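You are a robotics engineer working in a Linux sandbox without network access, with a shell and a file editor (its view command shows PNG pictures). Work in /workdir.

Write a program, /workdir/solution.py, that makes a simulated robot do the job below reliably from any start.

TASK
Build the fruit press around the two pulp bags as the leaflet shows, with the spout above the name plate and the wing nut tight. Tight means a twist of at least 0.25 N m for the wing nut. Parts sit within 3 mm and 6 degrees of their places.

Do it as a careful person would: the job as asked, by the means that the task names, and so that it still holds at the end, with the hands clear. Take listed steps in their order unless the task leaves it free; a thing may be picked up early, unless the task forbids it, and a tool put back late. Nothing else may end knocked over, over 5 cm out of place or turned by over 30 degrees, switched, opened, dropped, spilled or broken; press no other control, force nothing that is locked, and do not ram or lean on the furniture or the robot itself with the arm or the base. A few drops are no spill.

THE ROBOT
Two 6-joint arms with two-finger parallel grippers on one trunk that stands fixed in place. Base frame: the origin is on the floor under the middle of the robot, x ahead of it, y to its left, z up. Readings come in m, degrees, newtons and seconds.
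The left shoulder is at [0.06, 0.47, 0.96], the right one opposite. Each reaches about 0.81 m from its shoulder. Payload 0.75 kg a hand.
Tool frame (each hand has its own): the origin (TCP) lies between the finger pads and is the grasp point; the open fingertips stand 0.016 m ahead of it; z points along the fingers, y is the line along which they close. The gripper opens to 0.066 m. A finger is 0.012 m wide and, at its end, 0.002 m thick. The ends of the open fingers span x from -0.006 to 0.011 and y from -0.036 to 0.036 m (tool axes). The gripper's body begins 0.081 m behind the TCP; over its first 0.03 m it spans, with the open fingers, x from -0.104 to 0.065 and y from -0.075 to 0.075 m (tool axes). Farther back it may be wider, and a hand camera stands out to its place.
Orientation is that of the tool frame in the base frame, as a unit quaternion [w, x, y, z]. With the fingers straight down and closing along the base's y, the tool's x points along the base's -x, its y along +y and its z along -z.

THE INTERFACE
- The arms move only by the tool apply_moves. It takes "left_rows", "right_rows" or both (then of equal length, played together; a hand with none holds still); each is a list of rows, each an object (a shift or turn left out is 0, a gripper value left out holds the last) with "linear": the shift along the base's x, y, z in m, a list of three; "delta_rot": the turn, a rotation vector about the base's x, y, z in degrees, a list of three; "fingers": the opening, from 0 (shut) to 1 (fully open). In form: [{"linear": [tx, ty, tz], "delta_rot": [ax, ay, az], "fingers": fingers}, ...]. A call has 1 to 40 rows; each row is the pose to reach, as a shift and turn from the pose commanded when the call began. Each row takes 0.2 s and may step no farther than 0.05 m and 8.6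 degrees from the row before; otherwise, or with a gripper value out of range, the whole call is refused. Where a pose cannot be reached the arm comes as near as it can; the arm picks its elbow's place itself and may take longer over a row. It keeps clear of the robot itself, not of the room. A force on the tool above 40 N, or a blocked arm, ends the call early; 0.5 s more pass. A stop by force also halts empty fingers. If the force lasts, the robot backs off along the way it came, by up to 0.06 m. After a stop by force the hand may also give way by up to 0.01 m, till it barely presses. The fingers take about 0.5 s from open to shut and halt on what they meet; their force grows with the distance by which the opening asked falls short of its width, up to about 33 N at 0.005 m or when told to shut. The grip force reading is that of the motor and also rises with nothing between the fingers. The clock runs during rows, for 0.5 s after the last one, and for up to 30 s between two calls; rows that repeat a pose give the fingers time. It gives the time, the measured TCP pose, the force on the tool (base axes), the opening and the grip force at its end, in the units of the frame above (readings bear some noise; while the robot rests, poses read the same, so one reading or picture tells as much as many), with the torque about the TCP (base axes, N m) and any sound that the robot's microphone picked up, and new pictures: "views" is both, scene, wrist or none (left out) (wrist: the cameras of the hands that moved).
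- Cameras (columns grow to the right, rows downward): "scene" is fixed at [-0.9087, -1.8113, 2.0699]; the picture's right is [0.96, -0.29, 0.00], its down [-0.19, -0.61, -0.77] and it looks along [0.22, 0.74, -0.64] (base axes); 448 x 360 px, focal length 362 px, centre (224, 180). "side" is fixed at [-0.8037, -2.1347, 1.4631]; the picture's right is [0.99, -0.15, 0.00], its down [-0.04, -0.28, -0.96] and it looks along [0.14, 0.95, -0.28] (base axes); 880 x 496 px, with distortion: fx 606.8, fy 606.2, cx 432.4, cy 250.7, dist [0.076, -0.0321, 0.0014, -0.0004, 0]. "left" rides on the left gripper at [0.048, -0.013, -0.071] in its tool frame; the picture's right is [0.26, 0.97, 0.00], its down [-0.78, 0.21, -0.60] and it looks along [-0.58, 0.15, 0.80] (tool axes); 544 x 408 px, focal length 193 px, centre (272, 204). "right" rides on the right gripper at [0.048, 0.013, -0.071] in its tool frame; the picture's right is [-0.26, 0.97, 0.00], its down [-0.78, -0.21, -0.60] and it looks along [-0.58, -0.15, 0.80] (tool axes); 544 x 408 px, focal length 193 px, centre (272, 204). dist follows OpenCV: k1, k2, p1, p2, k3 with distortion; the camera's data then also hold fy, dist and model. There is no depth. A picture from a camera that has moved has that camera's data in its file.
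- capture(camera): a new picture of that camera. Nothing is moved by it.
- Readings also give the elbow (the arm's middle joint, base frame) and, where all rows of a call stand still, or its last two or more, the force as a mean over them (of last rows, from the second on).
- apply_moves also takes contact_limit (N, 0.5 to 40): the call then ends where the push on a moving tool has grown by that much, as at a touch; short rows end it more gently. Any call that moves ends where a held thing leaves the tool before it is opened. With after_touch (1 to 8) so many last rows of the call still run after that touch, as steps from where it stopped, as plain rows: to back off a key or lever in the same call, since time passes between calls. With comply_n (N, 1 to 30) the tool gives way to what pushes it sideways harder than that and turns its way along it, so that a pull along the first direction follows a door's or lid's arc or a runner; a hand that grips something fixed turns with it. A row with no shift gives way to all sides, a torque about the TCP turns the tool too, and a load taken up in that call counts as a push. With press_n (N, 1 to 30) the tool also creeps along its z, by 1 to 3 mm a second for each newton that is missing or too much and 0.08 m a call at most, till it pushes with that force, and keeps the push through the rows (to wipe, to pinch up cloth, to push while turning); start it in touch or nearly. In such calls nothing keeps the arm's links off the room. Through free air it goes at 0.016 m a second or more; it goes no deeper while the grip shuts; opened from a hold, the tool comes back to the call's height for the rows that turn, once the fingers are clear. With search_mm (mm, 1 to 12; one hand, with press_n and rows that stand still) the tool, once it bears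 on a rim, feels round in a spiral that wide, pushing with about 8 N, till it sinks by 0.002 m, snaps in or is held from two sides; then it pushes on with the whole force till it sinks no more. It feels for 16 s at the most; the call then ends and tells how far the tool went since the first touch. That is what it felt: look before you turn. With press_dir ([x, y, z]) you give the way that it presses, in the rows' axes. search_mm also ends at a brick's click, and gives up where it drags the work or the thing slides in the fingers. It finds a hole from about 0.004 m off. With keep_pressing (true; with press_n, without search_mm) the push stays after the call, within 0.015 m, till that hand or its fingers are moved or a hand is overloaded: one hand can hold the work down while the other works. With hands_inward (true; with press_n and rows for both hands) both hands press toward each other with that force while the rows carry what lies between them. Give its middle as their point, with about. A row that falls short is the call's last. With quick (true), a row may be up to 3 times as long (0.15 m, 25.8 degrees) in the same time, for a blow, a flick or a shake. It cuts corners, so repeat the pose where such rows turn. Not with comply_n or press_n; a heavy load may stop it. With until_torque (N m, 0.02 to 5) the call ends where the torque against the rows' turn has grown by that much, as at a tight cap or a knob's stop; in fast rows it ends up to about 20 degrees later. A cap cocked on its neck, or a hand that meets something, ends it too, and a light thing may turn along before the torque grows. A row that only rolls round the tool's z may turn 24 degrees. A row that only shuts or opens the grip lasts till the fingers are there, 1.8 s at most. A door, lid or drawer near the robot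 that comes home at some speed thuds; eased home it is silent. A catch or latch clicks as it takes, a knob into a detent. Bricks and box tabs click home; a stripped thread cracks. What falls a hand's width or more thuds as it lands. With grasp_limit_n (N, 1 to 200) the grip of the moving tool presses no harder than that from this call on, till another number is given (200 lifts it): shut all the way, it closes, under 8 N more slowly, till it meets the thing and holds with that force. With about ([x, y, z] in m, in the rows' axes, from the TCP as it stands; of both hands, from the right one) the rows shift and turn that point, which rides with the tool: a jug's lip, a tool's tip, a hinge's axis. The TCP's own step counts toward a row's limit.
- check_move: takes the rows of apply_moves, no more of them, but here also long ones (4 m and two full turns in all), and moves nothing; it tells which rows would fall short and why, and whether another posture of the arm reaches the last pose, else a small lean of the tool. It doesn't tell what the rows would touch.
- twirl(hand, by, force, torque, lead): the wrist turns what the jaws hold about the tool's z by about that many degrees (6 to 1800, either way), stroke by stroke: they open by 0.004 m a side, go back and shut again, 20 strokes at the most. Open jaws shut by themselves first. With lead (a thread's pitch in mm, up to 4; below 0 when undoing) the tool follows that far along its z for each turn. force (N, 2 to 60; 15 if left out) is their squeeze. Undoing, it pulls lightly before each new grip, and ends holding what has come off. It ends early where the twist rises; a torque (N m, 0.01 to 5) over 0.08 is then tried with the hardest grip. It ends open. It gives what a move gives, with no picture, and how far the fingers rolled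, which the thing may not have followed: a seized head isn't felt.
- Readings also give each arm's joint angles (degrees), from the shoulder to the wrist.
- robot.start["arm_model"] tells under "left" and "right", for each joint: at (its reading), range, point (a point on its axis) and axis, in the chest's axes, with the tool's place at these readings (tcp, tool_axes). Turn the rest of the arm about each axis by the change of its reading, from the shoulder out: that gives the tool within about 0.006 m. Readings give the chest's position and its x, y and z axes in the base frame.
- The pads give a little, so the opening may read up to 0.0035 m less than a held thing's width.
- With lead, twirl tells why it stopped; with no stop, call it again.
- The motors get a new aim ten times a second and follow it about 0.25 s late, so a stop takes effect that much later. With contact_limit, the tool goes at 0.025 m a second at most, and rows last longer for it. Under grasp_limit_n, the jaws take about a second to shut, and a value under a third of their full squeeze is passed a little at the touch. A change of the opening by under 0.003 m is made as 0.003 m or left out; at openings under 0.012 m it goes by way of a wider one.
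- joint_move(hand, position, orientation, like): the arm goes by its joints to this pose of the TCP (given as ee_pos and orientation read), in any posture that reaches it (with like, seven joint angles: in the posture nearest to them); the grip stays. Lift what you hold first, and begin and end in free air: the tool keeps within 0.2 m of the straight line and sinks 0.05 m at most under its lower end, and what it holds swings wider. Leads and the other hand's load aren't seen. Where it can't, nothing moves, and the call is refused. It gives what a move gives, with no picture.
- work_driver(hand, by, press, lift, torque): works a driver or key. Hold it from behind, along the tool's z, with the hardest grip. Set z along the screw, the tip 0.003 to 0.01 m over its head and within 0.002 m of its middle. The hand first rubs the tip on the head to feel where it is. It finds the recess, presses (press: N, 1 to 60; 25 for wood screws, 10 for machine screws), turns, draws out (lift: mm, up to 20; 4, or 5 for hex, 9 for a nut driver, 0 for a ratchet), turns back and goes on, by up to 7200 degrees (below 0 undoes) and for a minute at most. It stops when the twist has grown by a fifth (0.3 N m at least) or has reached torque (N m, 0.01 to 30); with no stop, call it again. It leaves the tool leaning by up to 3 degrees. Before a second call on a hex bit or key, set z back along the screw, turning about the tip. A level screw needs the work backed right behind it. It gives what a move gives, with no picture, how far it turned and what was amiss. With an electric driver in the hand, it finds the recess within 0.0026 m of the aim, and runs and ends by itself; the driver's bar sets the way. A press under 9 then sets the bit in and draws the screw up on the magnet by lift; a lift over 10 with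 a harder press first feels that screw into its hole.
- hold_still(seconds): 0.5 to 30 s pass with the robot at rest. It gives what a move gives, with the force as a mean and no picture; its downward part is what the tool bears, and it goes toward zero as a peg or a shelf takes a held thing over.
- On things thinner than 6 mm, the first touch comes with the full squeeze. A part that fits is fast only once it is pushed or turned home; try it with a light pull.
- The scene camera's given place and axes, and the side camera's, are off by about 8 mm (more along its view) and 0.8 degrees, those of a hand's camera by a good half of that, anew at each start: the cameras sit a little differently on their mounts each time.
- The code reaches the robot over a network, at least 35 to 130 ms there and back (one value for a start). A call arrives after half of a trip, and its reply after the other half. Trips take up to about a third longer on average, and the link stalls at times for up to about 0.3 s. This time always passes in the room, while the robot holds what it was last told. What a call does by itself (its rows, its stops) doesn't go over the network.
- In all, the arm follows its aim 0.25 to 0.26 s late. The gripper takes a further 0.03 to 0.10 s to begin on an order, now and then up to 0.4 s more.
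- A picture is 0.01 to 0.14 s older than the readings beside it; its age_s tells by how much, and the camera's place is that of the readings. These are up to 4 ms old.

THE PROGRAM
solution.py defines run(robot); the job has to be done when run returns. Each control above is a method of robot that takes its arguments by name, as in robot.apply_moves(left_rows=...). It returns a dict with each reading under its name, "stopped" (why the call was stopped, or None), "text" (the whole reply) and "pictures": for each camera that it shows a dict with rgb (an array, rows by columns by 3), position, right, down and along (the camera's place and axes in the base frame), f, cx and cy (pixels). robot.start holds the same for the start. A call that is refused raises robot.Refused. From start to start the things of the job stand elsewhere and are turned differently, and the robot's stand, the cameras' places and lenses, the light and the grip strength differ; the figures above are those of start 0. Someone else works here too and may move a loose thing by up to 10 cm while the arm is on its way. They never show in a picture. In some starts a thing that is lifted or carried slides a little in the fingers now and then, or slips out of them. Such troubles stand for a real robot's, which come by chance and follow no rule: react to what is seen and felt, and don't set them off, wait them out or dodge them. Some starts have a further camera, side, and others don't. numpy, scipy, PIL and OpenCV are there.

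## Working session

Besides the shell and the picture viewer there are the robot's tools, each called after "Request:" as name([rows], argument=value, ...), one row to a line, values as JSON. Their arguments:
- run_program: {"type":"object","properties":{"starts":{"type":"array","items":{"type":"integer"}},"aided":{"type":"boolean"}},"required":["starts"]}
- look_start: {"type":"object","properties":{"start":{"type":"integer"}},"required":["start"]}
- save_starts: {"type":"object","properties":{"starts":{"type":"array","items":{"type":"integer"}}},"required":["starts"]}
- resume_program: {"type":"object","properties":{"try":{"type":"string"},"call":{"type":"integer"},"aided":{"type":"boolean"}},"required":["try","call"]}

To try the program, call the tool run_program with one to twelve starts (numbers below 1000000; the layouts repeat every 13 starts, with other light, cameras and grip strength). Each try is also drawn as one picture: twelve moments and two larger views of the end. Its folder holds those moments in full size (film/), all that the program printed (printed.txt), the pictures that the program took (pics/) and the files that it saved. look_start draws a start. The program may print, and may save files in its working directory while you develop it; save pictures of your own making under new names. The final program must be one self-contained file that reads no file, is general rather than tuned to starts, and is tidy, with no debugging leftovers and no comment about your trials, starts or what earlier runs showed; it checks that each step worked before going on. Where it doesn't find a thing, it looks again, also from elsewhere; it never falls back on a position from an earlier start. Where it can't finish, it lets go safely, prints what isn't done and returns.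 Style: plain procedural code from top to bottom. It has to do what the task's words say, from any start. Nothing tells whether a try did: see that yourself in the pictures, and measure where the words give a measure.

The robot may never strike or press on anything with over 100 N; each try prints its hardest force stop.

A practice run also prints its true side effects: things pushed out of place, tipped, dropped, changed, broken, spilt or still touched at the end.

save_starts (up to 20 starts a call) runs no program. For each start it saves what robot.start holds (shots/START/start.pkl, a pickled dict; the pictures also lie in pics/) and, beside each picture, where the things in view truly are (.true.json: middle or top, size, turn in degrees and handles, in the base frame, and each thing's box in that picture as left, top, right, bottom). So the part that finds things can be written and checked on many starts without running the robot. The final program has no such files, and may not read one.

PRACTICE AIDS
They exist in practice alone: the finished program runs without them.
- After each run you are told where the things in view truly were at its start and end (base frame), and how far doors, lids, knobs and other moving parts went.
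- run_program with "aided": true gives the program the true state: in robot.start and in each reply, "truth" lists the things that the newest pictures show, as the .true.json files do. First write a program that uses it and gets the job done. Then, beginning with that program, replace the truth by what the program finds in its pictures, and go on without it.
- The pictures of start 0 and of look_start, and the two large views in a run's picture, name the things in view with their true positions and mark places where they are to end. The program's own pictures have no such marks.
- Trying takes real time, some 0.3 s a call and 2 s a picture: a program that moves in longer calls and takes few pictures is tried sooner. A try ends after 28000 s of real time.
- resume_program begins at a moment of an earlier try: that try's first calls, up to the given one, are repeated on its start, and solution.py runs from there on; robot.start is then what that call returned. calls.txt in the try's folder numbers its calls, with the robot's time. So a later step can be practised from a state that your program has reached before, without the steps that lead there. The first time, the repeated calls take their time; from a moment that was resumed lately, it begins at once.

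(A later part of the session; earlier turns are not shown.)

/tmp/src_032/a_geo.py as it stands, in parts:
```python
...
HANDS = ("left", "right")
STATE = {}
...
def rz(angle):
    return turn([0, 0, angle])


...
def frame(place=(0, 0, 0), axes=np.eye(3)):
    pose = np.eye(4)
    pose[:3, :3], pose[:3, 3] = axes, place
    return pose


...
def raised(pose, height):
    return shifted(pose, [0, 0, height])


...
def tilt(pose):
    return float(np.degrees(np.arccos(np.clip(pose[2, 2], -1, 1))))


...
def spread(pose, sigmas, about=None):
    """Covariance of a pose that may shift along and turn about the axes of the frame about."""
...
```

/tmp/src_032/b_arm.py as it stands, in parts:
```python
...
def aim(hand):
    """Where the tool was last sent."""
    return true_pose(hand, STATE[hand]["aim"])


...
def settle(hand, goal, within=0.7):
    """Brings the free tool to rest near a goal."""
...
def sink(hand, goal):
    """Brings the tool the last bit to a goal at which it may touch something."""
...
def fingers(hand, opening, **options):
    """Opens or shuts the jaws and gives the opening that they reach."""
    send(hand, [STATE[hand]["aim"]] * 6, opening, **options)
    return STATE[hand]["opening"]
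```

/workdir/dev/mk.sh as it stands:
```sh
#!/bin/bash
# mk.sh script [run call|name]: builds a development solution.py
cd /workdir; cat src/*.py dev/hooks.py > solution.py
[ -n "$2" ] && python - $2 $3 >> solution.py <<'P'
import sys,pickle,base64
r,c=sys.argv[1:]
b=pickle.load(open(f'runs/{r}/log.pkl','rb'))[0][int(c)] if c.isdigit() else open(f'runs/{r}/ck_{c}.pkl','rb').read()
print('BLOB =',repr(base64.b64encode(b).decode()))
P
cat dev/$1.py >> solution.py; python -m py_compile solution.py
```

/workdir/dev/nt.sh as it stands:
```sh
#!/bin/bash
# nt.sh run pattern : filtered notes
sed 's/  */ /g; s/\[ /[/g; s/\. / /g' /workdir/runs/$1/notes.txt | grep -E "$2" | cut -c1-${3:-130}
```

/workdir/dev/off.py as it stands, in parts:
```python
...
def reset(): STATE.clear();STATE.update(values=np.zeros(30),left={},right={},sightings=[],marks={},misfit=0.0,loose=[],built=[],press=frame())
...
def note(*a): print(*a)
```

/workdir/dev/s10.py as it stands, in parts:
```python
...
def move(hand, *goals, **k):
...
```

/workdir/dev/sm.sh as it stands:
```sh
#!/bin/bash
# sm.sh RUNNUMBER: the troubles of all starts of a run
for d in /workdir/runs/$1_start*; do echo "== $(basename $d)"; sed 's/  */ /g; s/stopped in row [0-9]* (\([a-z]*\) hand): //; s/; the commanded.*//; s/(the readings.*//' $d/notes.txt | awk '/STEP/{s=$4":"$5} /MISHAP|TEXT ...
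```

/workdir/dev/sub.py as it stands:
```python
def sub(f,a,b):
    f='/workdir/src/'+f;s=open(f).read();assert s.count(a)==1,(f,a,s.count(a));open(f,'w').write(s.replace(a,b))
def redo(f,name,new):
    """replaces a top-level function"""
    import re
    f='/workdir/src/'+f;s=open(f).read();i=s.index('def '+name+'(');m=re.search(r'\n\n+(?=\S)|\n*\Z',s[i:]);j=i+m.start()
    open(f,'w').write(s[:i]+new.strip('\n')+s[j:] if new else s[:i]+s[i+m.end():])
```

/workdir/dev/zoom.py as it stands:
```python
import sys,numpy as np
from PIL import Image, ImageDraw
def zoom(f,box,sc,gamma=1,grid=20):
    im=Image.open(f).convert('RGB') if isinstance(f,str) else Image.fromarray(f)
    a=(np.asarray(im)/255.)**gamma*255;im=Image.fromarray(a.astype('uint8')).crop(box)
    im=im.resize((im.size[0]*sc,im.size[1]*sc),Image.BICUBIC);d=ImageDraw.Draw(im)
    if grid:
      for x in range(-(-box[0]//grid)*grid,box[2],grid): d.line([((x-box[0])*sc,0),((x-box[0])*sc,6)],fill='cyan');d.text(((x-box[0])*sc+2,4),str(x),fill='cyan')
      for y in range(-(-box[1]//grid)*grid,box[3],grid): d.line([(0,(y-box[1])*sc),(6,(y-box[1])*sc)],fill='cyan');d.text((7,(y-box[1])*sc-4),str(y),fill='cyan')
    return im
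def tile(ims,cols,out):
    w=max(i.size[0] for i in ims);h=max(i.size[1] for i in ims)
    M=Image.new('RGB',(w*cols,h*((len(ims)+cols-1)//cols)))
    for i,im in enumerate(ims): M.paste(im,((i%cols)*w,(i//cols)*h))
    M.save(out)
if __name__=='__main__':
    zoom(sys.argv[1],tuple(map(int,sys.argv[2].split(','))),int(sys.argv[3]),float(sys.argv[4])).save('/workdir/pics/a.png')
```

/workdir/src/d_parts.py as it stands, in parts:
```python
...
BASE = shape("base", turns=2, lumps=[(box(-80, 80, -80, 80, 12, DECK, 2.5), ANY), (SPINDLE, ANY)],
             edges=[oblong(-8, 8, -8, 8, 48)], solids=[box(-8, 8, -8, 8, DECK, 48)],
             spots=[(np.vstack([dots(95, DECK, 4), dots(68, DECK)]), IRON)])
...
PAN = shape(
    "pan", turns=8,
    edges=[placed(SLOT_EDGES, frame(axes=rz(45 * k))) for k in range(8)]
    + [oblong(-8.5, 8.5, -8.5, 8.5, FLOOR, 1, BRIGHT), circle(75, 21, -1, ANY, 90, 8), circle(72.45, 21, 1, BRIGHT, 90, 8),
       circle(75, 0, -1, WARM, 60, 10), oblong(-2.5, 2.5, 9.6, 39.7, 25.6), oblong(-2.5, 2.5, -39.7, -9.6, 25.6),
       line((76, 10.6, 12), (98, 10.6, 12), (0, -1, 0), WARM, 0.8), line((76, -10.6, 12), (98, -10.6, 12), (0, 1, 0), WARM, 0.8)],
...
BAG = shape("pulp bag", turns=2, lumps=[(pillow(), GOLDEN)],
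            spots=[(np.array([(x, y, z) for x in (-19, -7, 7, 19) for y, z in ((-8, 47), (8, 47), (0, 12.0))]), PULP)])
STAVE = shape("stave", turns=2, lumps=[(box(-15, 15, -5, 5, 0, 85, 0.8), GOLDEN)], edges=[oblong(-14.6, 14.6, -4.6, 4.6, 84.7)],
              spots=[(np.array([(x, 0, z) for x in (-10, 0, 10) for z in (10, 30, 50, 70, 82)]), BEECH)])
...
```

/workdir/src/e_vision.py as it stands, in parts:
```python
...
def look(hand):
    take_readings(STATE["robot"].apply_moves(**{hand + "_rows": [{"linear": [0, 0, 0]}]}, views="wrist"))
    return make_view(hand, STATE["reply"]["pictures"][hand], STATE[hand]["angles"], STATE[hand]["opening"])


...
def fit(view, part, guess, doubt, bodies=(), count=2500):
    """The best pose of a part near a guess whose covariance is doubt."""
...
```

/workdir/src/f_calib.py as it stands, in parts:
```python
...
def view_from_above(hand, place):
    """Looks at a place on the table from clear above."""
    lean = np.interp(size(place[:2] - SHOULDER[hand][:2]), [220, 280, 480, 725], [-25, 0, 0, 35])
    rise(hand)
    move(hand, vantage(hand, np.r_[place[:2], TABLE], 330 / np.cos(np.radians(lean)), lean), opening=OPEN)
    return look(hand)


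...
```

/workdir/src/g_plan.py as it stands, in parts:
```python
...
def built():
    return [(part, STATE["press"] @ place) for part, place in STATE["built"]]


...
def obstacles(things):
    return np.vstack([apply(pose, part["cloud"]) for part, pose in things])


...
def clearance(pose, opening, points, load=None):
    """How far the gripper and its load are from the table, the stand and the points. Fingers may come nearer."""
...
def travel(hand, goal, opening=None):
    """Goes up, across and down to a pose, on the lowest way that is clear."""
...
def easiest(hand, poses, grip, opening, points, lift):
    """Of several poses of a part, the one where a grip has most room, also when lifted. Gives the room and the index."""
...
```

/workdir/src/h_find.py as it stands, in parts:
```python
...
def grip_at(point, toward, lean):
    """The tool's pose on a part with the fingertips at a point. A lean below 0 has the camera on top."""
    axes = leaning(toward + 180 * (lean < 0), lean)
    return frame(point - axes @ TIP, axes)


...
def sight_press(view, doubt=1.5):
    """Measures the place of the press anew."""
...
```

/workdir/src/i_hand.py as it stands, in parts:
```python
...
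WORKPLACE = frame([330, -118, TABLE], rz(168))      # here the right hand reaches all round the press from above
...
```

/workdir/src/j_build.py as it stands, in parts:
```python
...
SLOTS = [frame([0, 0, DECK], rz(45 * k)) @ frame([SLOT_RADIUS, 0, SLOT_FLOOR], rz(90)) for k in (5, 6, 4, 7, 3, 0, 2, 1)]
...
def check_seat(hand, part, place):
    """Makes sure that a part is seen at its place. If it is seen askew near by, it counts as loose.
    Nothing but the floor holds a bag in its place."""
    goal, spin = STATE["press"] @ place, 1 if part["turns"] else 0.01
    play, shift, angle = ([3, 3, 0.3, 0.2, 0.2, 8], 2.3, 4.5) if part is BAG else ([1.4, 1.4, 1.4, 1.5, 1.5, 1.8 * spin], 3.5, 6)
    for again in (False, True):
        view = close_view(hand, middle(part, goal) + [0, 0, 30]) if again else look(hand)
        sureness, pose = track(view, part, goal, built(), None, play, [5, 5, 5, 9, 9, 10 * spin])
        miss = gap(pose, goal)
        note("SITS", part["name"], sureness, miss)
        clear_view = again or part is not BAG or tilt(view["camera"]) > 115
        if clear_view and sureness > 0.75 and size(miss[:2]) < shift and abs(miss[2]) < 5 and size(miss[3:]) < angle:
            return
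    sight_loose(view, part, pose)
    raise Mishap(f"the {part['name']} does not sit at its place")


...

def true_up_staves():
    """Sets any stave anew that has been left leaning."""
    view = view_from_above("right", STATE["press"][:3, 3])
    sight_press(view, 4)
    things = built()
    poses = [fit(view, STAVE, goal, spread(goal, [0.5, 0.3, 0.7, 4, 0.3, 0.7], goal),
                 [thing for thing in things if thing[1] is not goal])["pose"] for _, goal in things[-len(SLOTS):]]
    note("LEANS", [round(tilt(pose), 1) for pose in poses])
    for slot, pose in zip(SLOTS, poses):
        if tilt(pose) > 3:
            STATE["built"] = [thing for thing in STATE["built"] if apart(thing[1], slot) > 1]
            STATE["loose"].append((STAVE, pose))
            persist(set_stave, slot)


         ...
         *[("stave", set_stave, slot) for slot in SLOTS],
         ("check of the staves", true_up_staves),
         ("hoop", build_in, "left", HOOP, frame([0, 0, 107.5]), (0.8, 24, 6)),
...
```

```bash
cd /workdir/dev; python - <<'E'
from sub import *
redo('j_build.py','true_up_staves','''
def true_up_staves(hand):
    """Pinches any stave upright that has been left leaning in its slot."""
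    for _ in SLOTS:
        view = view_from_above(hand, STATE["press"][:3, 3])
        sight_press(view, 4)
        things = built()
        leans = [tilt(fit(view, STAVE, goal, spread(goal, [0.5, 0.3, 0.7, 4, 0.3, 0.7], goal),
                          [thing for thing in things if thing[1] is not goal])["pose"]) for _, goal in things[-len(SLOTS):]]
        note("LEANS", np.array(leans))
        if max(leans) < 3:
            return
        pinches = [SLOTS[np.argmax(leans)] @ pinch for pinch in PINCHES]
        pinch = pinches[easiest(hand, [STATE["press"] @ pinch for pinch in pinches], frame(), 38, obstacles(things), 25)[1]]
        travel(hand, raised(STATE["press"] @ pinch, 25), 38)
        sight_press(look(hand), 3)
        settle(hand, raised(STATE["press"] @ pinch, 18))
        sink(hand, STATE["press"] @ pinch)
        fingers(hand, 13)
        fingers(hand, 38)
        move(hand, raised(aim(hand), 25), pace=6)
    raise RuntimeError("a stave keeps leaning")
''')
sub('j_build.py','("check of the staves", true_up_staves)','("check of the staves", true_up_staves, "right")')
sub('j_build.py','''ASIDE = ''','''PINCHES = [grip_at([0, 0, 77], toward, lean) for toward in (0, 180) for lean in (30, 40, 50, -30, -40, -50)]
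ASIDE = ''')
sub('j_build.py','''[1.4, 1.4, 1.4, 1.5, 1.5, 1.8 * spin], 3.5, 6)''','''[1.4, 1.4, 1.4, 1.5, 1.5, 1.8 * spin], 3.5, 6)
    angle += 4 * (part is STAVE)''')
E
cat > t7.py <<'E'
from off import *
reset()
for d in ((0,0,0),(5,8,-4),(-8,-15,5)):
  P=frame(WORKPLACE[:3,3]+[*d[:2],0],rz(168+d[2]));print(d,end=' ');STATE['press']=P
  STATE['built']=[(BASE,frame()),(PAN,frame([0,0,32]))]+[(BAG,frame([x,0,48],rz(90))) for x in(-22.5,22.5)]+[(STAVE,t) for t in SLOTS];pts=obstacles(built())
  for h in HANDS:
   for s in SLOTS:
    r,i=easiest(h,[P@s@p for p in PINCHES],frame(),38,pts,25);X=P@s@PINCHES[i];print(f"{i}:{r:.0f}/{min(clearance(raised(X,z),38,pts) for z in range(0,100,8)):.0f}",end=' ')
   print('|',end=' ')
  print()
E
python t7.py
```

```text
(0, 0, 0) 7:8/15 7:8/15 7:8/14 2:-0/13 3:-17/13 1:8/14 9:-17/13 1:8/14 | 10:8/15 3:8/13 9:8/13 3:8/13 9:8/13 3:8/13 9:8/13 4:8/15 | 
(5, 8, -4) 7:8/15 7:8/15 10:8/14 9:-17/13 3:-17/13 1:8/14 2:3/13 1:8/14 | 10:8/15 3:8/13 4:7/15 9:8/13 9:8/13 3:8/13 9:8/13 4:8/15 | 
(-8, -15, 5) 7:8/15 7:8/15 7:8/14 4:5/15 3:-17/13 1:8/14 9:-17/13 1:8/14 | 10:8/15 3:8/13 9:8/13 3:8/13 9:8/13 4:8/14 10:8/15 4:8/15 | 
```

```bash
cd /workdir; dev/mk.sh s5 033_start32 784
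```

```text
(no output)
```

Request:
resume_program(try="033_start32", call=784, aided=true)

```text
start 32: the program ran to its end; ended at 3086 s after 338 calls; force stops 0; side effects: none; picture: runs/035_start32/film.png
truly, at the start (base frame, m): press base middle [0.561, -0.081, 0.851], turned -86.0 degrees; juice pan middle [0.504, 0.111, 0.763], turned -95.0 degrees; pulp bag middle [0.675, 0.288, 0.781], turned 24.0 degrees; pulp bag middle [0.65, 0.343, 0.781], turned 24.0 degrees; basket stave middle [0.572, -0.244, 0.798], turned -81.0 degrees; basket stave middle [0.58, -0.295, 0.798], turned -81.0 degrees; basket stave middle [0.588, -0.347, 0.798], turned -81.0 degrees; basket stave middle [0.596, -0.398, 0.798], turned -81.0 degrees; basket stave middle [0.627, -0.235, 0.798], turned -81.0 degrees; basket stave middle [0.635, -0.287, 0.798], turned -81.0 degrees; basket stave middle [0.643, -0.338, 0.798], turned -81.0 degrees; basket stave middle [0.651, -0.389, 0.798], turned -81.0 degrees; basket hoop middle [0.451, 0.297, 0.758], turned -125.0 degrees; pressing plate middle [0.533, -0.512, 0.765], turned -91.0 degrees; spacer block middle [0.383, -0.173, 0.759], turned -91.0 degrees; spacer block middle [0.454, -0.291, 0.759], turned -93.0 degrees
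truly, at the end (base frame, m): press base middle [0.327, -0.123, 0.851], turned -105.0 degrees; juice pan middle [0.316, -0.12, 0.795], turned -105.0 degrees; pulp bag middle [0.349, -0.13, 0.826], turned -104.0 degrees; pulp bag middle [0.306, -0.12, 0.826], turned -105.0 degrees; basket stave middle [0.315, -0.171, 0.829], turned 165.0 degrees; basket stave middle [0.34, -0.077, 0.829], turned 165.0 degrees; basket stave middle [0.369, -0.098, 0.829], turned 120.0 degrees; basket stave middle [0.284, -0.148, 0.829], turned 120.0 degrees; basket stave middle [0.28, -0.111, 0.829], turned 77.0 degrees; basket stave middle [0.352, -0.165, 0.829], turned 30.0 degrees; basket stave middle [0.302, -0.081, 0.829], turned -150.0 degrees; basket stave middle [0.374, -0.135, 0.829], turned 75.0 degrees; basket hoop middle [0.326, -0.125, 0.866], turned -69.0 degrees; pressing plate middle [0.327, -0.123, 0.868], turned -32.0 degrees; spacer block middle [0.327, -0.123, 0.892], turned -82.0 degrees; spacer block middle [0.327, -0.123, 0.91], turned -63.0 degrees
The press is built and the wing nut is tight.
```

```bash
cd /workdir; dev/nt.sh 035_start32 'LEANS|MISHAP|SITS|TWIST|STOP' 110
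```

```text
[787 v0] LEANS [0.2 6.2 0.2 0.1 0.5 0.7 0.4 0.9]
[803 v2] LEANS [0.3 0.2 0.4 0.2 0.7 0.6 0.5 0.8]
[832 v6] SITS hoop 1.58 [-0.7 -0.2 1.2 0.2 0.1 -0 ]
[863 v10] SITS pressing plate 1.01 [1 0.9 -0.6 1.9 -1.6 -0 ]
[889 v14] SITS spacer 1.22 [0.1 0.1 0.9 -0.5 1 0 ]
[919 v18] SITS spacer 1.38 [0.4 -0.2 0.6 -0.5 0.9 0 ]
[949 v22] SITS washer 1.35 [-0.4 -0.6 1.1 0.3 -0.3 0 ]
[976 v26] SITS wing nut 1.76 [-0.2 0.6 -1.4 -0.2 -0.4 0.2]
[1098 v38] STOPPED stopped in row 16 (right hand): the torque grew by the amount asked; the commanded pose is 
[1099 v38] TWIST 0.27 0.12
[1100 v38] TWIST 0.32 0.12
[1101 v38] TWIST 0.30 0.12
[1102 v38] TWIST 0.37 0.12
[1103 v38] TWIST 0.42 0.12
[1104 v38] TWIST 0.43 0.12
[1105 v38] TWIST 0.29 0.12
[1106 v38] TWIST 0.35 0.12
[1107 v38] TWIST 0.31 0.12
[1108 v38] TWIST 0.14 0.12
[1109 v38] TWIST 0.27 0.12
[1110 v38] TWIST 0.21 0.12
[1111 v38] TWIST 0.22 0.12
[1112 v38] TWIST 0.50 0.12
[1113 v38] TWIST 0.50 0.12
[1114 v38] TWIST 0.57 0.12
[1115 v38] TWIST 0.62 0.12
```

View /workdir/runs/035_start32/film.png

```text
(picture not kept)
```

```bash
cd /workdir; dev/mk.sh s5; rm -rf /tmp/src_036; cp -r src /tmp/src_036; rm -rf runs/00* runs/01* runs/02*
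```

```text
(no output)
```

Request:
run_program(starts=[42,43,44,45,46,47,48,49,50,51,52,54], aided=true)

```text
start 42: the program ran to its end; ended at 3649 s after 1323 calls; force stops 0; side effects: none; picture: runs/036_start42/film.png
truly, at the start (base frame, m): press base middle [0.561, -0.191, 0.851], turned -86.0 degrees; juice pan middle [0.506, 0.014, 0.763], turned -88.0 degrees; pulp bag middle [0.711, 0.178, 0.781], turned 14.0 degrees; pulp bag middle [0.696, 0.236, 0.781], turned 14.0 degrees; basket stave middle [0.564, -0.336, 0.798], turned -89.0 degrees; basket stave middle [0.565, -0.388, 0.798], turned -89.0 degrees; basket stave middle [0.566, -0.44, 0.798], turned -89.0 degrees; basket stave middle [0.567, -0.492, 0.798], turned -89.0 degrees; basket stave middle [0.62, -0.335, 0.798], turned -89.0 degrees; basket stave middle [0.621, -0.387, 0.798], turned -89.0 degrees; basket stave middle [0.622, -0.439, 0.798], turned -89.0 degrees; basket stave middle [0.623, -0.491, 0.798], turned -89.0 degrees; basket hoop middle [0.419, 0.235, 0.758], turned -88.0 degrees; pressing plate middle [0.537, -0.585, 0.765], turned -79.0 degrees; spacer block middle [0.402, -0.247, 0.759], turned -91.0 degrees; spacer block middle [0.49, -0.349, 0.759], turned -91.0 degrees
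truly, at the end (base frame, m): press base middle [0.327, -0.137, 0.851], turned -100.0 degrees; juice pan middle [0.316, -0.136, 0.795], turned -100.0 degrees; pulp bag middle [0.306, -0.135, 0.826], turned -97.0 degrees; pulp bag middle [0.349, -0.142, 0.826], turned -100.0 degrees; basket stave middle [0.355, -0.178, 0.829], turned 35.0 degrees; basket stave middle [0.298, -0.098, 0.829], turned -145.0 degrees; basket stave middle [0.367, -0.11, 0.829], turned 126.0 degrees; basket stave middle [0.336, -0.09, 0.829], turned 170.0 degrees; basket stave middle [0.376, -0.146, 0.829], turned 80.0 degrees; basket stave middle [0.287, -0.166, 0.829], turned -55.0 degrees; basket stave middle [0.279, -0.129, 0.829], turned -100.0 degrees; basket stave middle [0.319, -0.187, 0.829], turned -10.0 degrees; basket hoop middle [0.326, -0.138, 0.866], turned 127.0 degrees; pressing plate middle [0.327, -0.136, 0.868], turned -16.0 degrees; spacer block middle [0.327, -0.137, 0.892], turned -69.0 degrees; spacer block middle [0.327, -0.137, 0.91], turned -57.0 degrees
The press is built and the wing nut is tight.

start 43: the program ran to its end; ended at 3004 s after 1082 calls; force stops 0; side effects: none; picture: runs/036_start43/film.png
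truly, at the start (base frame, m): press base middle [0.542, -0.063, 0.851], turned -80.0 degrees; juice pan middle [0.505, 0.146, 0.763], turned -90.0 degrees; pulp bag middle [0.65, 0.245, 0.781], turned 0.0 degrees; pulp bag middle [0.65, 0.305, 0.781], turned 0.0 degrees; basket stave middle [0.557, -0.22, 0.798], turned -87.0 degrees; basket stave middle [0.56, -0.272, 0.798], turned -87.0 degrees; basket stave middle [0.563, -0.324, 0.798], turned -87.0 degrees; basket stave middle [0.566, -0.376, 0.798], turned -87.0 degrees; basket stave middle [0.613, -0.217, 0.798], turned -87.0 degrees; basket stave middle [0.616, -0.269, 0.798], turned -87.0 degrees; basket stave middle [0.619, -0.321, 0.798], turned -87.0 degrees; basket stave middle [0.622, -0.373, 0.798], turned -87.0 degrees; basket hoop middle [0.515, 0.334, 0.758], turned -87.0 degrees; pressing plate middle [0.603, -0.534, 0.765], turned -56.0 degrees; spacer block middle [0.473, -0.211, 0.759], turned -102.0 degrees; spacer block middle [0.455, -0.322, 0.759], turned -70.0 degrees
truly, at the end (base frame, m): press base middle [0.33, -0.117, 0.851], turned -104.0 degrees; juice pan middle [0.319, -0.115, 0.795], turned -104.0 degrees; pulp bag middle [0.354, -0.123, 0.826], turned -105.0 degrees; pulp bag middle [0.309, -0.113, 0.826], turned -105.0 degrees; basket stave middle [0.305, -0.075, 0.829], turned -149.0 degrees; basket stave middle [0.378, -0.129, 0.829], turned 76.0 degrees; basket stave middle [0.342, -0.07, 0.829], turned 166.0 degrees; basket stave middle [0.372, -0.091, 0.829], turned 121.0 degrees; basket stave middle [0.289, -0.143, 0.829], turned -59.0 degrees; basket stave middle [0.319, -0.165, 0.829], turned -14.0 degrees; basket stave middle [0.283, -0.105, 0.829], turned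 -104.0 degrees; basket stave middle [0.356, -0.159, 0.829], turned 31.0 degrees; basket hoop middle [0.332, -0.117, 0.866], turned -57.0 degrees; pressing plate middle [0.331, -0.117, 0.868], turned 8.0 degrees; spacer block middle [0.331, -0.117, 0.892], turned -86.0 degrees; spacer block middle [0.331, -0.117, 0.91], turned -38.0 degrees
The press is built and the wing nut is tight.

start 44: the program ran to its end; ended at 2592 s after 959 calls; force stops 0; side effects: none; picture: runs/036_start44/film.png
truly, at the start (base frame, m): press base middle [0.523, -0.067, 0.851], turned -84.0 degrees; juice pan middle [0.545, 0.111, 0.763], turned -90.0 degrees; pulp bag middle [0.648, 0.262, 0.781], turned 6.0 degrees; pulp bag middle [0.642, 0.321, 0.781], turned 6.0 degrees; basket stave middle [0.591, -0.237, 0.798], turned -97.0 degrees; basket stave middle [0.585, -0.288, 0.798], turned -97.0 degrees; basket stave middle [0.578, -0.34, 0.798], turned -97.0 degrees; basket stave middle [0.572, -0.392, 0.798], turned -97.0 degrees; basket stave middle [0.647, -0.244, 0.798], turned -97.0 degrees; basket stave middle [0.64, -0.295, 0.798], turned -97.0 degrees; basket stave middle [0.634, -0.347, 0.798], turned -97.0 degrees; basket stave middle [0.628, -0.398, 0.798], turned -97.0 degrees; basket hoop middle [0.48, 0.294, 0.758], turned -67.0 degrees; pressing plate middle [0.532, -0.521, 0.765], turned -66.0 degrees; spacer block middle [0.384, -0.112, 0.759], turned -69.0 degrees; spacer block middle [0.38, -0.203, 0.759], turned -86.0 degrees
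truly, at the end (base frame, m): press base middle [0.336, -0.113, 0.851], turned -104.0 degrees; juice pan middle [0.324, -0.111, 0.795], turned -103.0 degrees; pulp bag middle [0.314, -0.109, 0.826], turned -103.0 degrees; pulp bag middle [0.356, -0.117, 0.826], turned -105.0 degrees; basket stave middle [0.361, -0.155, 0.829], turned 32.0 degrees; basket stave middle [0.383, -0.124, 0.829], turned 77.0 degrees; basket stave middle [0.347, -0.065, 0.829], turned 167.0 degrees; basket stave middle [0.377, -0.087, 0.829], turned 122.0 degrees; basket stave middle [0.294, -0.14, 0.829], turned -58.0 degrees; basket stave middle [0.324, -0.161, 0.829], turned -13.0 degrees; basket stave middle [0.287, -0.102, 0.829], turned -102.0 degrees; basket stave middle [0.309, -0.072, 0.829], turned -148.0 degrees; basket hoop middle [0.336, -0.113, 0.866], turned -22.0 degrees; pressing plate middle [0.336, -0.113, 0.868], turned -4.0 degrees; spacer block middle [0.336, -0.114, 0.91], turned -56.0 degrees; spacer block middle [0.336, -0.114, 0.892], turned -87.0 degrees
The press is built and the wing nut is tight.

start 45: the program ran to its end; ended at 3287 s after 1152 calls; force stops 0; side effects: none; picture: runs/036_start45/film.png
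truly, at the start (base frame, m): press base middle [0.561, -0.081, 0.851], turned -86.0 degrees; juice pan middle [0.504, 0.111, 0.763], turned -95.0 degrees; pulp bag middle [0.675, 0.288, 0.781], turned 24.0 degrees; pulp bag middle [0.65, 0.343, 0.781], turned 24.0 degrees; basket stave middle [0.572, -0.244, 0.798], turned -81.0 degrees; basket stave middle [0.58, -0.295, 0.798], turned -81.0 degrees; basket stave middle [0.588, -0.347, 0.798], turned -81.0 degrees; basket stave middle [0.596, -0.398, 0.798], turned -81.0 degrees; basket stave middle [0.627, -0.235, 0.798], turned -81.0 degrees; basket stave middle [0.635, -0.287, 0.798], turned -81.0 degrees; basket stave middle [0.643, -0.338, 0.798], turned -81.0 degrees; basket stave middle [0.651, -0.389, 0.798], turned -81.0 degrees; basket hoop middle [0.451, 0.297, 0.758], turned -125.0 degrees; pressing plate middle [0.533, -0.512, 0.765], turned -91.0 degrees; spacer block middle [0.383, -0.173, 0.759], turned -91.0 degrees; spacer block middle [0.454, -0.291, 0.759], turned -93.0 degrees
truly, at the end (base frame, m): press base middle [0.324, -0.12, 0.851], turned -104.0 degrees; juice pan middle [0.313, -0.117, 0.795], turned -105.0 degrees; pulp bag middle [0.302, -0.112, 0.826], turned -110.0 degrees; pulp bag middle [0.347, -0.128, 0.826], turned -109.0 degrees; basket stave middle [0.3, -0.078, 0.829], turned -150.0 degrees; basket stave middle [0.372, -0.133, 0.829], turned 75.0 degrees; basket stave middle [0.337, -0.073, 0.829], turned 165.0 degrees; basket stave middle [0.367, -0.096, 0.829], turned 119.0 degrees; basket stave middle [0.282, -0.144, 0.829], turned -61.0 degrees; basket stave middle [0.311, -0.168, 0.829], turned -16.0 degrees; basket stave middle [0.277, -0.108, 0.829], turned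 -105.0 degrees; basket stave middle [0.348, -0.163, 0.829], turned 29.0 degrees; basket hoop middle [0.326, -0.121, 0.866], turned -68.0 degrees; pressing plate middle [0.325, -0.119, 0.868], turned -37.0 degrees; spacer block middle [0.324, -0.12, 0.892], turned -136.0 degrees; spacer block middle [0.324, -0.12, 0.91], turned -117.0 degrees
Gave up, as the wing nut does not get tight. Not done: tightening.

start 46: the program ran to its end; ended at 2108 s after 777 calls; force stops 0; side effects: none; picture: runs/036_start46/film.png
truly, at the start (base frame, m): press base middle [0.499, -0.091, 0.851], turned -88.0 degrees; juice pan middle [0.478, 0.117, 0.763], turned -113.0 degrees; pulp bag middle [0.654, 0.278, 0.781], turned 12.0 degrees; pulp bag middle [0.642, 0.336, 0.781], turned 12.0 degrees; basket stave middle [0.588, -0.23, 0.798], turned -79.0 degrees; basket stave middle [0.598, -0.281, 0.798], turned -79.0 degrees; basket stave middle [0.608, -0.332, 0.798], turned -79.0 degrees; basket stave middle [0.618, -0.383, 0.798], turned -79.0 degrees; basket stave middle [0.643, -0.219, 0.798], turned -79.0 degrees; basket stave middle [0.653, -0.27, 0.798], turned -79.0 degrees; basket stave middle [0.663, -0.321, 0.798], turned -79.0 degrees; basket stave middle [0.673, -0.372, 0.798], turned -79.0 degrees; basket hoop middle [0.48, 0.322, 0.758], turned -92.0 degrees; pressing plate middle [0.596, -0.482, 0.765], turned -87.0 degrees; spacer block middle [0.433, -0.218, 0.759], turned -83.0 degrees; spacer block middle [0.442, -0.331, 0.759], turned -101.0 degrees
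truly, at the end (base frame, m): press base middle [0.336, -0.114, 0.851], turned -103.0 degrees; juice pan middle [0.326, -0.111, 0.795], turned -103.0 degrees; pulp bag middle [0.315, -0.108, 0.826], turned -104.0 degrees; pulp bag middle [0.359, -0.119, 0.826], turned -104.0 degrees; basket stave middle [0.311, -0.073, 0.829], turned -148.0 degrees; basket stave middle [0.385, -0.125, 0.829], turned 77.0 degrees; basket stave middle [0.348, -0.066, 0.829], turned 167.0 degrees; basket stave middle [0.379, -0.088, 0.829], turned 122.0 degrees; basket stave middle [0.296, -0.14, 0.83], turned -58.0 degrees; basket stave middle [0.325, -0.162, 0.829], turned -13.0 degrees; basket stave middle [0.289, -0.103, 0.829], turned -103.0 degrees; basket stave middle [0.363, -0.155, 0.829], turned 32.0 degrees; basket hoop middle [0.48, 0.322, 0.758], turned -92.0 degrees; pressing plate middle [0.596, -0.482, 0.765], turned -87.0 degrees; spacer block middle [0.275, -0.313, 0.759], turned -108.0 degrees; spacer block middle [0.442, -0.331, 0.759], turned -101.0 degrees
Gave up, as the hoop is not where it was. Not done: hoop, pressing plate, spacer, spacer, washer, wing nut, tightening.

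start 47: the program ran to its end; ended at 882 s after 309 calls; force stops 0; side effects: none; picture: runs/036_start47/film.png
truly, at the start (base frame, m): press base middle [0.498, -0.068, 0.851], turned -72.0 degrees; juice pan middle [0.528, 0.125, 0.763], turned -90.0 degrees; pulp bag middle [0.639, 0.257, 0.781], turned 1.0 degrees; pulp bag middle [0.638, 0.317, 0.781], turned 1.0 degrees; basket stave middle [0.575, -0.22, 0.798], turned -85.0 degrees; basket stave middle [0.579, -0.272, 0.798], turned -85.0 degrees; basket stave middle [0.584, -0.324, 0.798], turned -85.0 degrees; basket stave middle [0.588, -0.376, 0.798], turned -85.0 degrees; basket stave middle [0.631, -0.216, 0.798], turned -85.0 degrees; basket stave middle [0.635, -0.267, 0.798], turned -85.0 degrees; basket stave middle [0.639, -0.319, 0.798], turned -85.0 degrees; basket stave middle [0.644, -0.371, 0.798], turned -85.0 degrees; basket hoop middle [0.489, 0.331, 0.758], turned -55.0 degrees; pressing plate middle [0.526, -0.523, 0.765], turned -87.0 degrees; spacer block middle [0.455, -0.228, 0.759], turned -83.0 degrees; spacer block middle [0.488, -0.319, 0.759], turned -84.0 degrees
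truly, at the end (base frame, m): press base middle [0.334, -0.119, 0.851], turned -98.0 degrees; juice pan middle [0.324, -0.118, 0.795], turned -98.0 degrees; pulp bag middle [0.639, 0.291, 0.769], turned -76.0 degrees; pulp bag middle [0.356, -0.124, 0.826], turned -100.0 degrees; basket stave middle [0.575, -0.22, 0.798], turned -85.0 degrees; basket stave middle [0.579, -0.272, 0.798], turned -85.0 degrees; basket stave middle [0.584, -0.324, 0.798], turned -85.0 degrees; basket stave middle [0.588, -0.376, 0.798], turned -85.0 degrees; basket stave middle [0.631, -0.216, 0.798], turned -85.0 degrees; basket stave middle [0.635, -0.267, 0.798], turned -85.0 degrees; basket stave middle [0.639, -0.319, 0.798], turned -85.0 degrees; basket stave middle [0.644, -0.371, 0.798], turned -85.0 degrees; basket hoop middle [0.489, 0.331, 0.758], turned -55.0 degrees; pressing plate middle [0.526, -0.523, 0.765], turned -87.0 degrees; spacer block middle [0.279, -0.317, 0.759], turned -93.0 degrees; spacer block middle [0.488, -0.319, 0.759], turned -84.0 degrees
Gave up, as the pulp bag is not where it was. Not done: pulp bag, stave, stave, stave, stave, stave, stave, stave, stave, check of the staves, hoop, pressing plate, spacer, spacer, washer, wing nut, tightening.

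start 48: the program ran to its end; ended at 3097 s after 1137 calls; force stops 0; side effects: none; picture: runs/036_start48/film.png
truly, at the start (base frame, m): press base middle [0.554, -0.056, 0.851], turned -85.0 degrees; juice pan middle [0.477, 0.144, 0.763], turned -93.0 degrees; pulp bag middle [0.637, 0.293, 0.781], turned -5.0 degrees; pulp bag middle [0.642, 0.353, 0.781], turned -5.0 degrees; basket stave middle [0.567, -0.237, 0.798], turned -70.0 degrees; basket stave middle [0.585, -0.285, 0.798], turned -70.0 degrees; basket stave middle [0.603, -0.334, 0.798], turned -70.0 degrees; basket stave middle [0.621, -0.383, 0.798], turned -70.0 degrees; basket stave middle [0.619, -0.217, 0.798], turned -70.0 degrees; basket stave middle [0.637, -0.266, 0.798], turned -70.0 degrees; basket stave middle [0.656, -0.314, 0.798], turned -70.0 degrees; basket stave middle [0.674, -0.363, 0.798], turned -70.0 degrees; basket hoop middle [0.461, 0.318, 0.758], turned -108.0 degrees; pressing plate middle [0.683, -0.487, 0.765], turned -108.0 degrees; spacer block middle [0.486, -0.192, 0.759], turned -118.0 degrees; spacer block middle [0.39, -0.223, 0.759], turned -56.0 degrees
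truly, at the end (base frame, m): press base middle [0.33, -0.12, 0.851], turned -104.0 degrees; juice pan middle [0.319, -0.118, 0.795], turned -104.0 degrees; pulp bag middle [0.354, -0.125, 0.826], turned -106.0 degrees; pulp bag middle [0.308, -0.116, 0.826], turned -104.0 degrees; basket stave middle [0.342, -0.073, 0.829], turned 166.0 degrees; basket stave middle [0.372, -0.095, 0.829], turned 121.0 degrees; basket stave middle [0.378, -0.132, 0.829], turned 76.0 degrees; basket stave middle [0.305, -0.079, 0.829], turned -149.0 degrees; basket stave middle [0.283, -0.109, 0.829], turned -104.0 degrees; basket stave middle [0.356, -0.162, 0.829], turned 30.0 degrees; basket stave middle [0.318, -0.168, 0.829], turned -14.0 degrees; basket stave middle [0.288, -0.145, 0.829], turned -59.0 degrees; basket hoop middle [0.331, -0.121, 0.866], turned -62.0 degrees; pressing plate middle [0.331, -0.121, 0.868], turned -64.0 degrees; spacer block middle [0.331, -0.12, 0.91], turned -171.0 degrees; spacer block middle [0.331, -0.119, 0.892], turned -38.0 degrees
The press is built and the wing nut is tight.

start 49: the program ran to its end; ended at 822 s after 312 calls; force stops 6, the hardest at 51 N; side effects: press pan is still touched; picture: runs/036_start49/film.png
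truly, at the start (base frame, m): press base middle [0.482, -0.058, 0.851], turned -80.0 degrees; juice pan middle [0.528, 0.125, 0.763], turned -90.0 degrees; pulp bag middle [0.65, 0.254, 0.781], turned 4.0 degrees; pulp bag middle [0.645, 0.314, 0.781], turned 4.0 degrees; basket stave middle [0.571, -0.228, 0.798], turned -97.0 degrees; basket stave middle [0.564, -0.279, 0.798], turned -97.0 degrees; basket stave middle [0.558, -0.331, 0.798], turned -97.0 degrees; basket stave middle [0.552, -0.383, 0.798], turned -97.0 degrees; basket stave middle [0.626, -0.235, 0.798], turned -97.0 degrees; basket stave middle [0.62, -0.286, 0.798], turned -97.0 degrees; basket stave middle [0.614, -0.338, 0.798], turned -97.0 degrees; basket stave middle [0.607, -0.389, 0.798], turned -97.0 degrees; basket hoop middle [0.476, 0.33, 0.758], turned -114.0 degrees; pressing plate middle [0.66, -0.49, 0.765], turned -97.0 degrees; spacer block middle [0.475, -0.229, 0.759], turned -113.0 degrees; spacer block middle [0.4, -0.3, 0.759], turned -92.0 degrees
truly, at the end (base frame, m): press base middle [0.334, -0.117, 0.851], turned -101.0 degrees; juice pan middle [0.322, 0.192, 0.87], turned 107.0 degrees; pulp bag middle [0.65, 0.254, 0.781], turned 4.0 degrees; pulp bag middle [0.645, 0.314, 0.781], turned 4.0 degrees; basket stave middle [0.571, -0.228, 0.798], turned -97.0 degrees; basket stave middle [0.564, -0.279, 0.798], turned -97.0 degrees; basket stave middle [0.558, -0.331, 0.798], turned -97.0 degrees; basket stave middle [0.552, -0.383, 0.798], turned -97.0 degrees; basket stave middle [0.626, -0.235, 0.798], turned -97.0 degrees; basket stave middle [0.62, -0.286, 0.798], turned -97.0 degrees; basket stave middle [0.614, -0.338, 0.798], turned -97.0 degrees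; basket stave middle [0.607, -0.389, 0.798], turned -97.0 degrees; basket hoop middle [0.476, 0.33, 0.758], turned -114.0 degrees; pressing plate middle [0.66, -0.49, 0.765], turned -97.0 degrees; spacer block middle [0.274, -0.379, 0.759], turned -107.0 degrees; spacer block middle [0.4, -0.3, 0.759], turned -92.0 degrees
Gave up, as stopped in row 3 (left hand): the force on the tool passed its limit at 50 N (the readings are from after the stop); the commanded pose is now the measured one. Not done: pan, pulp bag, pulp bag, stave, stave, stave, stave, stave, stave, stave, stave, check of the staves, hoop, pressing plate, spacer, spacer, washer, wing nut, tightening.
Trouble in getting clear: stopped in row 6 (left hand): the force on the tool passed its limit at 40 N (the readings are from after the stop); the commanded pose is now the measured one.
Trouble in getting clear: stopped in row 4 (left hand): the force on the tool passed its limit at 44 N (the readings are from after the stop); the commanded pose is now the measured one.
Trouble in getting clear: a place is out of reach.

start 50: the program ran to its end; ended at 2782 s after 1017 calls; force stops 1, the hardest at 45 N; side effects: none; picture: runs/036_start50/film.png
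truly, at the start (base frame, m): press base middle [0.577, -0.181, 0.851], turned -78.0 degrees; juice pan middle [0.541, 0.009, 0.763], turned -92.0 degrees; pulp bag middle [0.665, 0.178, 0.781], turned 12.0 degrees; pulp bag middle [0.653, 0.237, 0.781], turned 12.0 degrees; basket stave middle [0.573, -0.328, 0.798], turned -85.0 degrees; basket stave middle [0.577, -0.38, 0.798], turned -85.0 degrees; basket stave middle [0.582, -0.432, 0.798], turned -85.0 degrees; basket stave middle [0.586, -0.484, 0.798], turned -85.0 degrees; basket stave middle [0.629, -0.323, 0.798], turned -85.0 degrees; basket stave middle [0.633, -0.375, 0.798], turned -85.0 degrees; basket stave middle [0.638, -0.427, 0.798], turned -85.0 degrees; basket stave middle [0.642, -0.479, 0.798], turned -85.0 degrees; basket hoop middle [0.375, 0.186, 0.758], turned -73.0 degrees; pressing plate middle [0.494, -0.623, 0.765], turned -121.0 degrees; spacer block middle [0.501, -0.325, 0.759], turned -92.0 degrees; spacer block middle [0.49, -0.455, 0.759], turned -109.0 degrees
truly, at the end (base frame, m): press base middle [0.334, -0.13, 0.851], turned -99.0 degrees; juice pan middle [0.322, -0.129, 0.795], turned -98.0 degrees; pulp bag middle [0.312, -0.127, 0.826], turned -100.0 degrees; pulp bag middle [0.356, -0.133, 0.826], turned -98.0 degrees; basket stave middle [0.363, -0.169, 0.829], turned 37.0 degrees; basket stave middle [0.341, -0.082, 0.829], turned 172.0 degrees; basket stave middle [0.372, -0.101, 0.829], turned 127.0 degrees; basket stave middle [0.304, -0.091, 0.829], turned -143.0 degrees; basket stave middle [0.383, -0.137, 0.829], turned 82.0 degrees; basket stave middle [0.294, -0.16, 0.829], turned -53.0 degrees; basket stave middle [0.327, -0.179, 0.829], turned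 -9.0 degrees; basket stave middle [0.285, -0.124, 0.829], turned -98.0 degrees; basket hoop middle [0.334, -0.131, 0.866], turned 142.0 degrees; pressing plate middle [0.335, -0.129, 0.868], turned -56.0 degrees; spacer block middle [0.335, -0.129, 0.892], turned -57.0 degrees; spacer block middle [0.335, -0.129, 0.91], turned -58.0 degrees
The press is built and the wing nut is tight.

start 51: the program ran to its end; ended at 1287 s after 462 calls; force stops 0; side effects: none; picture: runs/036_start51/film.png
truly, at the start (base frame, m): press base middle [0.486, -0.086, 0.851], turned -98.0 degrees; juice pan middle [0.475, 0.121, 0.763], turned -89.0 degrees; pulp bag middle [0.637, 0.3, 0.781], turned -7.0 degrees; pulp bag middle [0.645, 0.36, 0.781], turned -7.0 degrees; basket stave middle [0.578, -0.234, 0.798], turned -88.0 degrees; basket stave middle [0.58, -0.286, 0.798], turned -88.0 degrees; basket stave middle [0.581, -0.338, 0.798], turned -88.0 degrees; basket stave middle [0.583, -0.39, 0.798], turned -88.0 degrees; basket stave middle [0.634, -0.232, 0.798], turned -88.0 degrees; basket stave middle [0.636, -0.284, 0.798], turned -88.0 degrees; basket stave middle [0.637, -0.336, 0.798], turned -88.0 degrees; basket stave middle [0.639, -0.388, 0.798], turned -88.0 degrees; basket hoop middle [0.466, 0.297, 0.758], turned -110.0 degrees; pressing plate middle [0.552, -0.491, 0.765], turned -106.0 degrees; spacer block middle [0.472, -0.232, 0.759], turned -113.0 degrees; spacer block middle [0.507, -0.349, 0.759], turned -86.0 degrees
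truly, at the end (base frame, m): press base middle [0.335, -0.12, 0.851], turned -104.0 degrees; juice pan middle [0.324, -0.117, 0.795], turned -104.0 degrees; pulp bag middle [0.326, -0.279, 0.765], turned -121.0 degrees; pulp bag middle [0.261, 0.139, 0.765], turned 148.0 degrees; basket stave middle [0.578, -0.234, 0.798], turned -88.0 degrees; basket stave middle [0.58, -0.286, 0.798], turned -88.0 degrees; basket stave middle [0.581, -0.338, 0.798], turned -88.0 degrees; basket stave middle [0.583, -0.39, 0.798], turned -88.0 degrees; basket stave middle [0.634, -0.232, 0.798], turned -88.0 degrees; basket stave middle [0.636, -0.284, 0.798], turned -88.0 degrees; basket stave middle [0.637, -0.336, 0.798], turned -88.0 degrees; basket stave middle [0.639, -0.388, 0.798], turned -88.0 degrees; basket hoop middle [0.466, 0.297, 0.758], turned -110.0 degrees; pressing plate middle [0.552, -0.491, 0.765], turned -106.0 degrees; spacer block middle [0.274, -0.377, 0.759], turned -108.0 degrees; spacer block middle [0.507, -0.349, 0.759], turned -86.0 degrees
Gave up, as the pulp bag is not where it was. Not done: pulp bag, pulp bag, stave, stave, stave, stave, stave, stave, stave, stave, check of the staves, hoop, pressing plate, spacer, spacer, washer, wing nut, tightening.

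start 52: the program ran to its end; ended at 3001 s after 1091 calls; force stops 0; side effects: none; picture: runs/036_start52/film.png
truly, at the start (base frame, m): press base middle [0.547, 0.023, 0.851], turned -88.0 degrees; juice pan middle [0.541, 0.205, 0.763], turned -86.0 degrees; pulp bag middle [0.634, 0.364, 0.781], turned -2.0 degrees; pulp bag middle [0.636, 0.424, 0.781], turned -2.0 degrees; basket stave middle [0.557, -0.141, 0.798], turned -71.0 degrees; basket stave middle [0.574, -0.19, 0.798], turned -71.0 degrees; basket stave middle [0.591, -0.239, 0.798], turned -71.0 degrees; basket stave middle [0.607, -0.288, 0.798], turned -71.0 degrees; basket stave middle [0.611, -0.123, 0.798], turned -71.0 degrees; basket stave middle [0.627, -0.172, 0.798], turned -71.0 degrees; basket stave middle [0.644, -0.221, 0.798], turned -71.0 degrees; basket stave middle [0.66, -0.271, 0.798], turned -71.0 degrees; basket hoop middle [0.46, 0.425, 0.758], turned -72.0 degrees; pressing plate middle [0.496, -0.42, 0.765], turned -75.0 degrees; spacer block middle [0.484, -0.102, 0.759], turned -88.0 degrees; spacer block middle [0.484, -0.171, 0.759], turned -106.0 degrees
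truly, at the end (base frame, m): press base middle [0.347, -0.108, 0.851], turned -103.0 degrees; juice pan middle [0.336, -0.106, 0.795], turned -104.0 degrees; pulp bag middle [0.324, -0.102, 0.826], turned -105.0 degrees; pulp bag middle [0.369, -0.114, 0.826], turned -104.0 degrees; basket stave middle [0.322, -0.067, 0.829], turned -149.0 degrees; basket stave middle [0.394, -0.12, 0.829], turned 76.0 degrees; basket stave middle [0.358, -0.061, 0.829], turned 166.0 degrees; basket stave middle [0.388, -0.083, 0.829], turned 123.0 degrees; basket stave middle [0.304, -0.133, 0.829], turned -59.0 degrees; basket stave middle [0.335, -0.156, 0.829], turned -14.0 degrees; basket stave middle [0.3, -0.096, 0.829], turned -104.0 degrees; basket stave middle [0.372, -0.15, 0.829], turned 31.0 degrees; basket hoop middle [0.347, -0.111, 0.866], turned 107.0 degrees; pressing plate middle [0.348, -0.109, 0.868], turned -27.0 degrees; spacer block middle [0.347, -0.109, 0.892], turned -144.0 degrees; spacer block middle [0.347, -0.109, 0.91], turned -100.0 degrees
The press is built and the wing nut is tight.

start 54: the program ran to its end; ended at 3046 s after 1109 calls; force stops 0; side effects: none; picture: runs/036_start54/film.png
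truly, at the start (base frame, m): press base middle [0.517, -0.158, 0.851], turned -88.0 degrees; juice pan middle [0.503, 0.026, 0.763], turned -85.0 degrees; pulp bag middle [0.661, 0.065, 0.781], turned 2.0 degrees; pulp bag middle [0.66, 0.125, 0.781], turned 2.0 degrees; basket stave middle [0.557, -0.305, 0.798], turned -72.0 degrees; basket stave middle [0.573, -0.354, 0.798], turned -72.0 degrees; basket stave middle [0.589, -0.404, 0.798], turned -72.0 degrees; basket stave middle [0.605, -0.454, 0.798], turned -72.0 degrees; basket stave middle [0.611, -0.288, 0.798], turned -72.0 degrees; basket stave middle [0.626, -0.337, 0.798], turned -72.0 degrees; basket stave middle [0.642, -0.387, 0.798], turned -72.0 degrees; basket stave middle [0.658, -0.437, 0.798], turned -72.0 degrees; basket hoop middle [0.412, 0.208, 0.758], turned -79.0 degrees; pressing plate middle [0.552, -0.591, 0.765], turned -64.0 degrees; spacer block middle [0.459, -0.336, 0.759], turned -87.0 degrees; spacer block middle [0.374, -0.297, 0.759], turned -59.0 degrees
truly, at the end (base frame, m): press base middle [0.322, -0.134, 0.851], turned -97.0 degrees; juice pan middle [0.312, -0.132, 0.795], turned -97.0 degrees; pulp bag middle [0.3, -0.131, 0.826], turned -98.0 degrees; pulp bag middle [0.345, -0.135, 0.826], turned -98.0 degrees; basket stave middle [0.362, -0.103, 0.829], turned 127.0 degrees; basket stave middle [0.33, -0.085, 0.829], turned 172.0 degrees; basket stave middle [0.371, -0.139, 0.829], turned 83.0 degrees; basket stave middle [0.293, -0.095, 0.829], turned -142.0 degrees; basket stave middle [0.353, -0.172, 0.829], turned 38.0 degrees; basket stave middle [0.274, -0.127, 0.829], turned -97.0 degrees; basket stave middle [0.317, -0.182, 0.829], turned -8.0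 degrees; basket stave middle [0.285, -0.163, 0.829], turned -52.0 degrees; basket hoop middle [0.321, -0.132, 0.866], turned -3.0 degrees; pressing plate middle [0.322, -0.133, 0.868], turned 7.0 degrees; spacer block middle [0.321, -0.134, 0.91], turned -53.0 degrees; spacer block middle [0.323, -0.133, 0.892], turned -21.0 degrees
The press is built and the wing nut is tight.
```

```bash
cd /workdir; dev/sm.sh 036 | sed 's/ MISHAP the//; s/036_start//' | cut -c1-75
```

```text
== 42
3:pulp [400 v71] MISHAP no grip on the pulp bag suits
4:pulp [473 v82] pulp bag does not sit at its place
4:pulp [490 v84] fingers missed the pulp bag
== 43
== 44
14:hoop [622 v124] press is not where it was
14:hoop [631 v125] press is not where it was
== 45
1:base [79 v27] held thing left the tool
19:wing [814 v157] TEXT heard: thud
19:wing [814 v157] held thing left the tool
== 46
14:hoop [692 v139] hoop is not where it was
14:hoop [708 v143] hoop is not where it was
14:hoop [724 v147] hoop is not where it was
14:hoop [740 v151] hoop is not where it was
14:hoop [756 v155] hoop is not where it was
14:hoop [772 v159] hoop is not where it was
== 47
4:pulp [245 v47] held thing left the tool
4:pulp [264 v51] pulp bag is not where it was
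4:pulp [274 v53] pulp bag is not where it was
4:pulp [284 v55] pulp bag is not where it was
4:pulp [294 v57] pulp bag is not where it was
4:pulp [304 v59] pulp bag is not where it was
== 48
18:washer [923 v170] washer is not where it was
== 49
2:pan [130 v31] pan is not where it was
2:pan [268 v53] pan does not go down
2:pan [276 v54] force on the tool passed its limit at 51 N 
2:pan [281 v55] force on the tool passed its limit at 40 N 
2:pan [288 v56] force on the tool passed its limit at 48 N 
2:pan [295 v57] force on the tool passed its limit at 50 N 
== 50
1:base [148 v32] force on the tool passed its limit at 45 N 
== 51
3:pulp [210 v41] pulp bag does not sit at its place
3:pulp [250 v47] held thing left the tool
3:pulp [262 v50] pulp bag does not sit at its place
3:pulp [268 v51]re is no room to grip the pulp bag
3:pulp [441 v86] pulp bag does not go down
3:pulp [457 v88] pulp bag is not where it was
== 52
14:hoop [771 v140] press is not where it was
== 54
```

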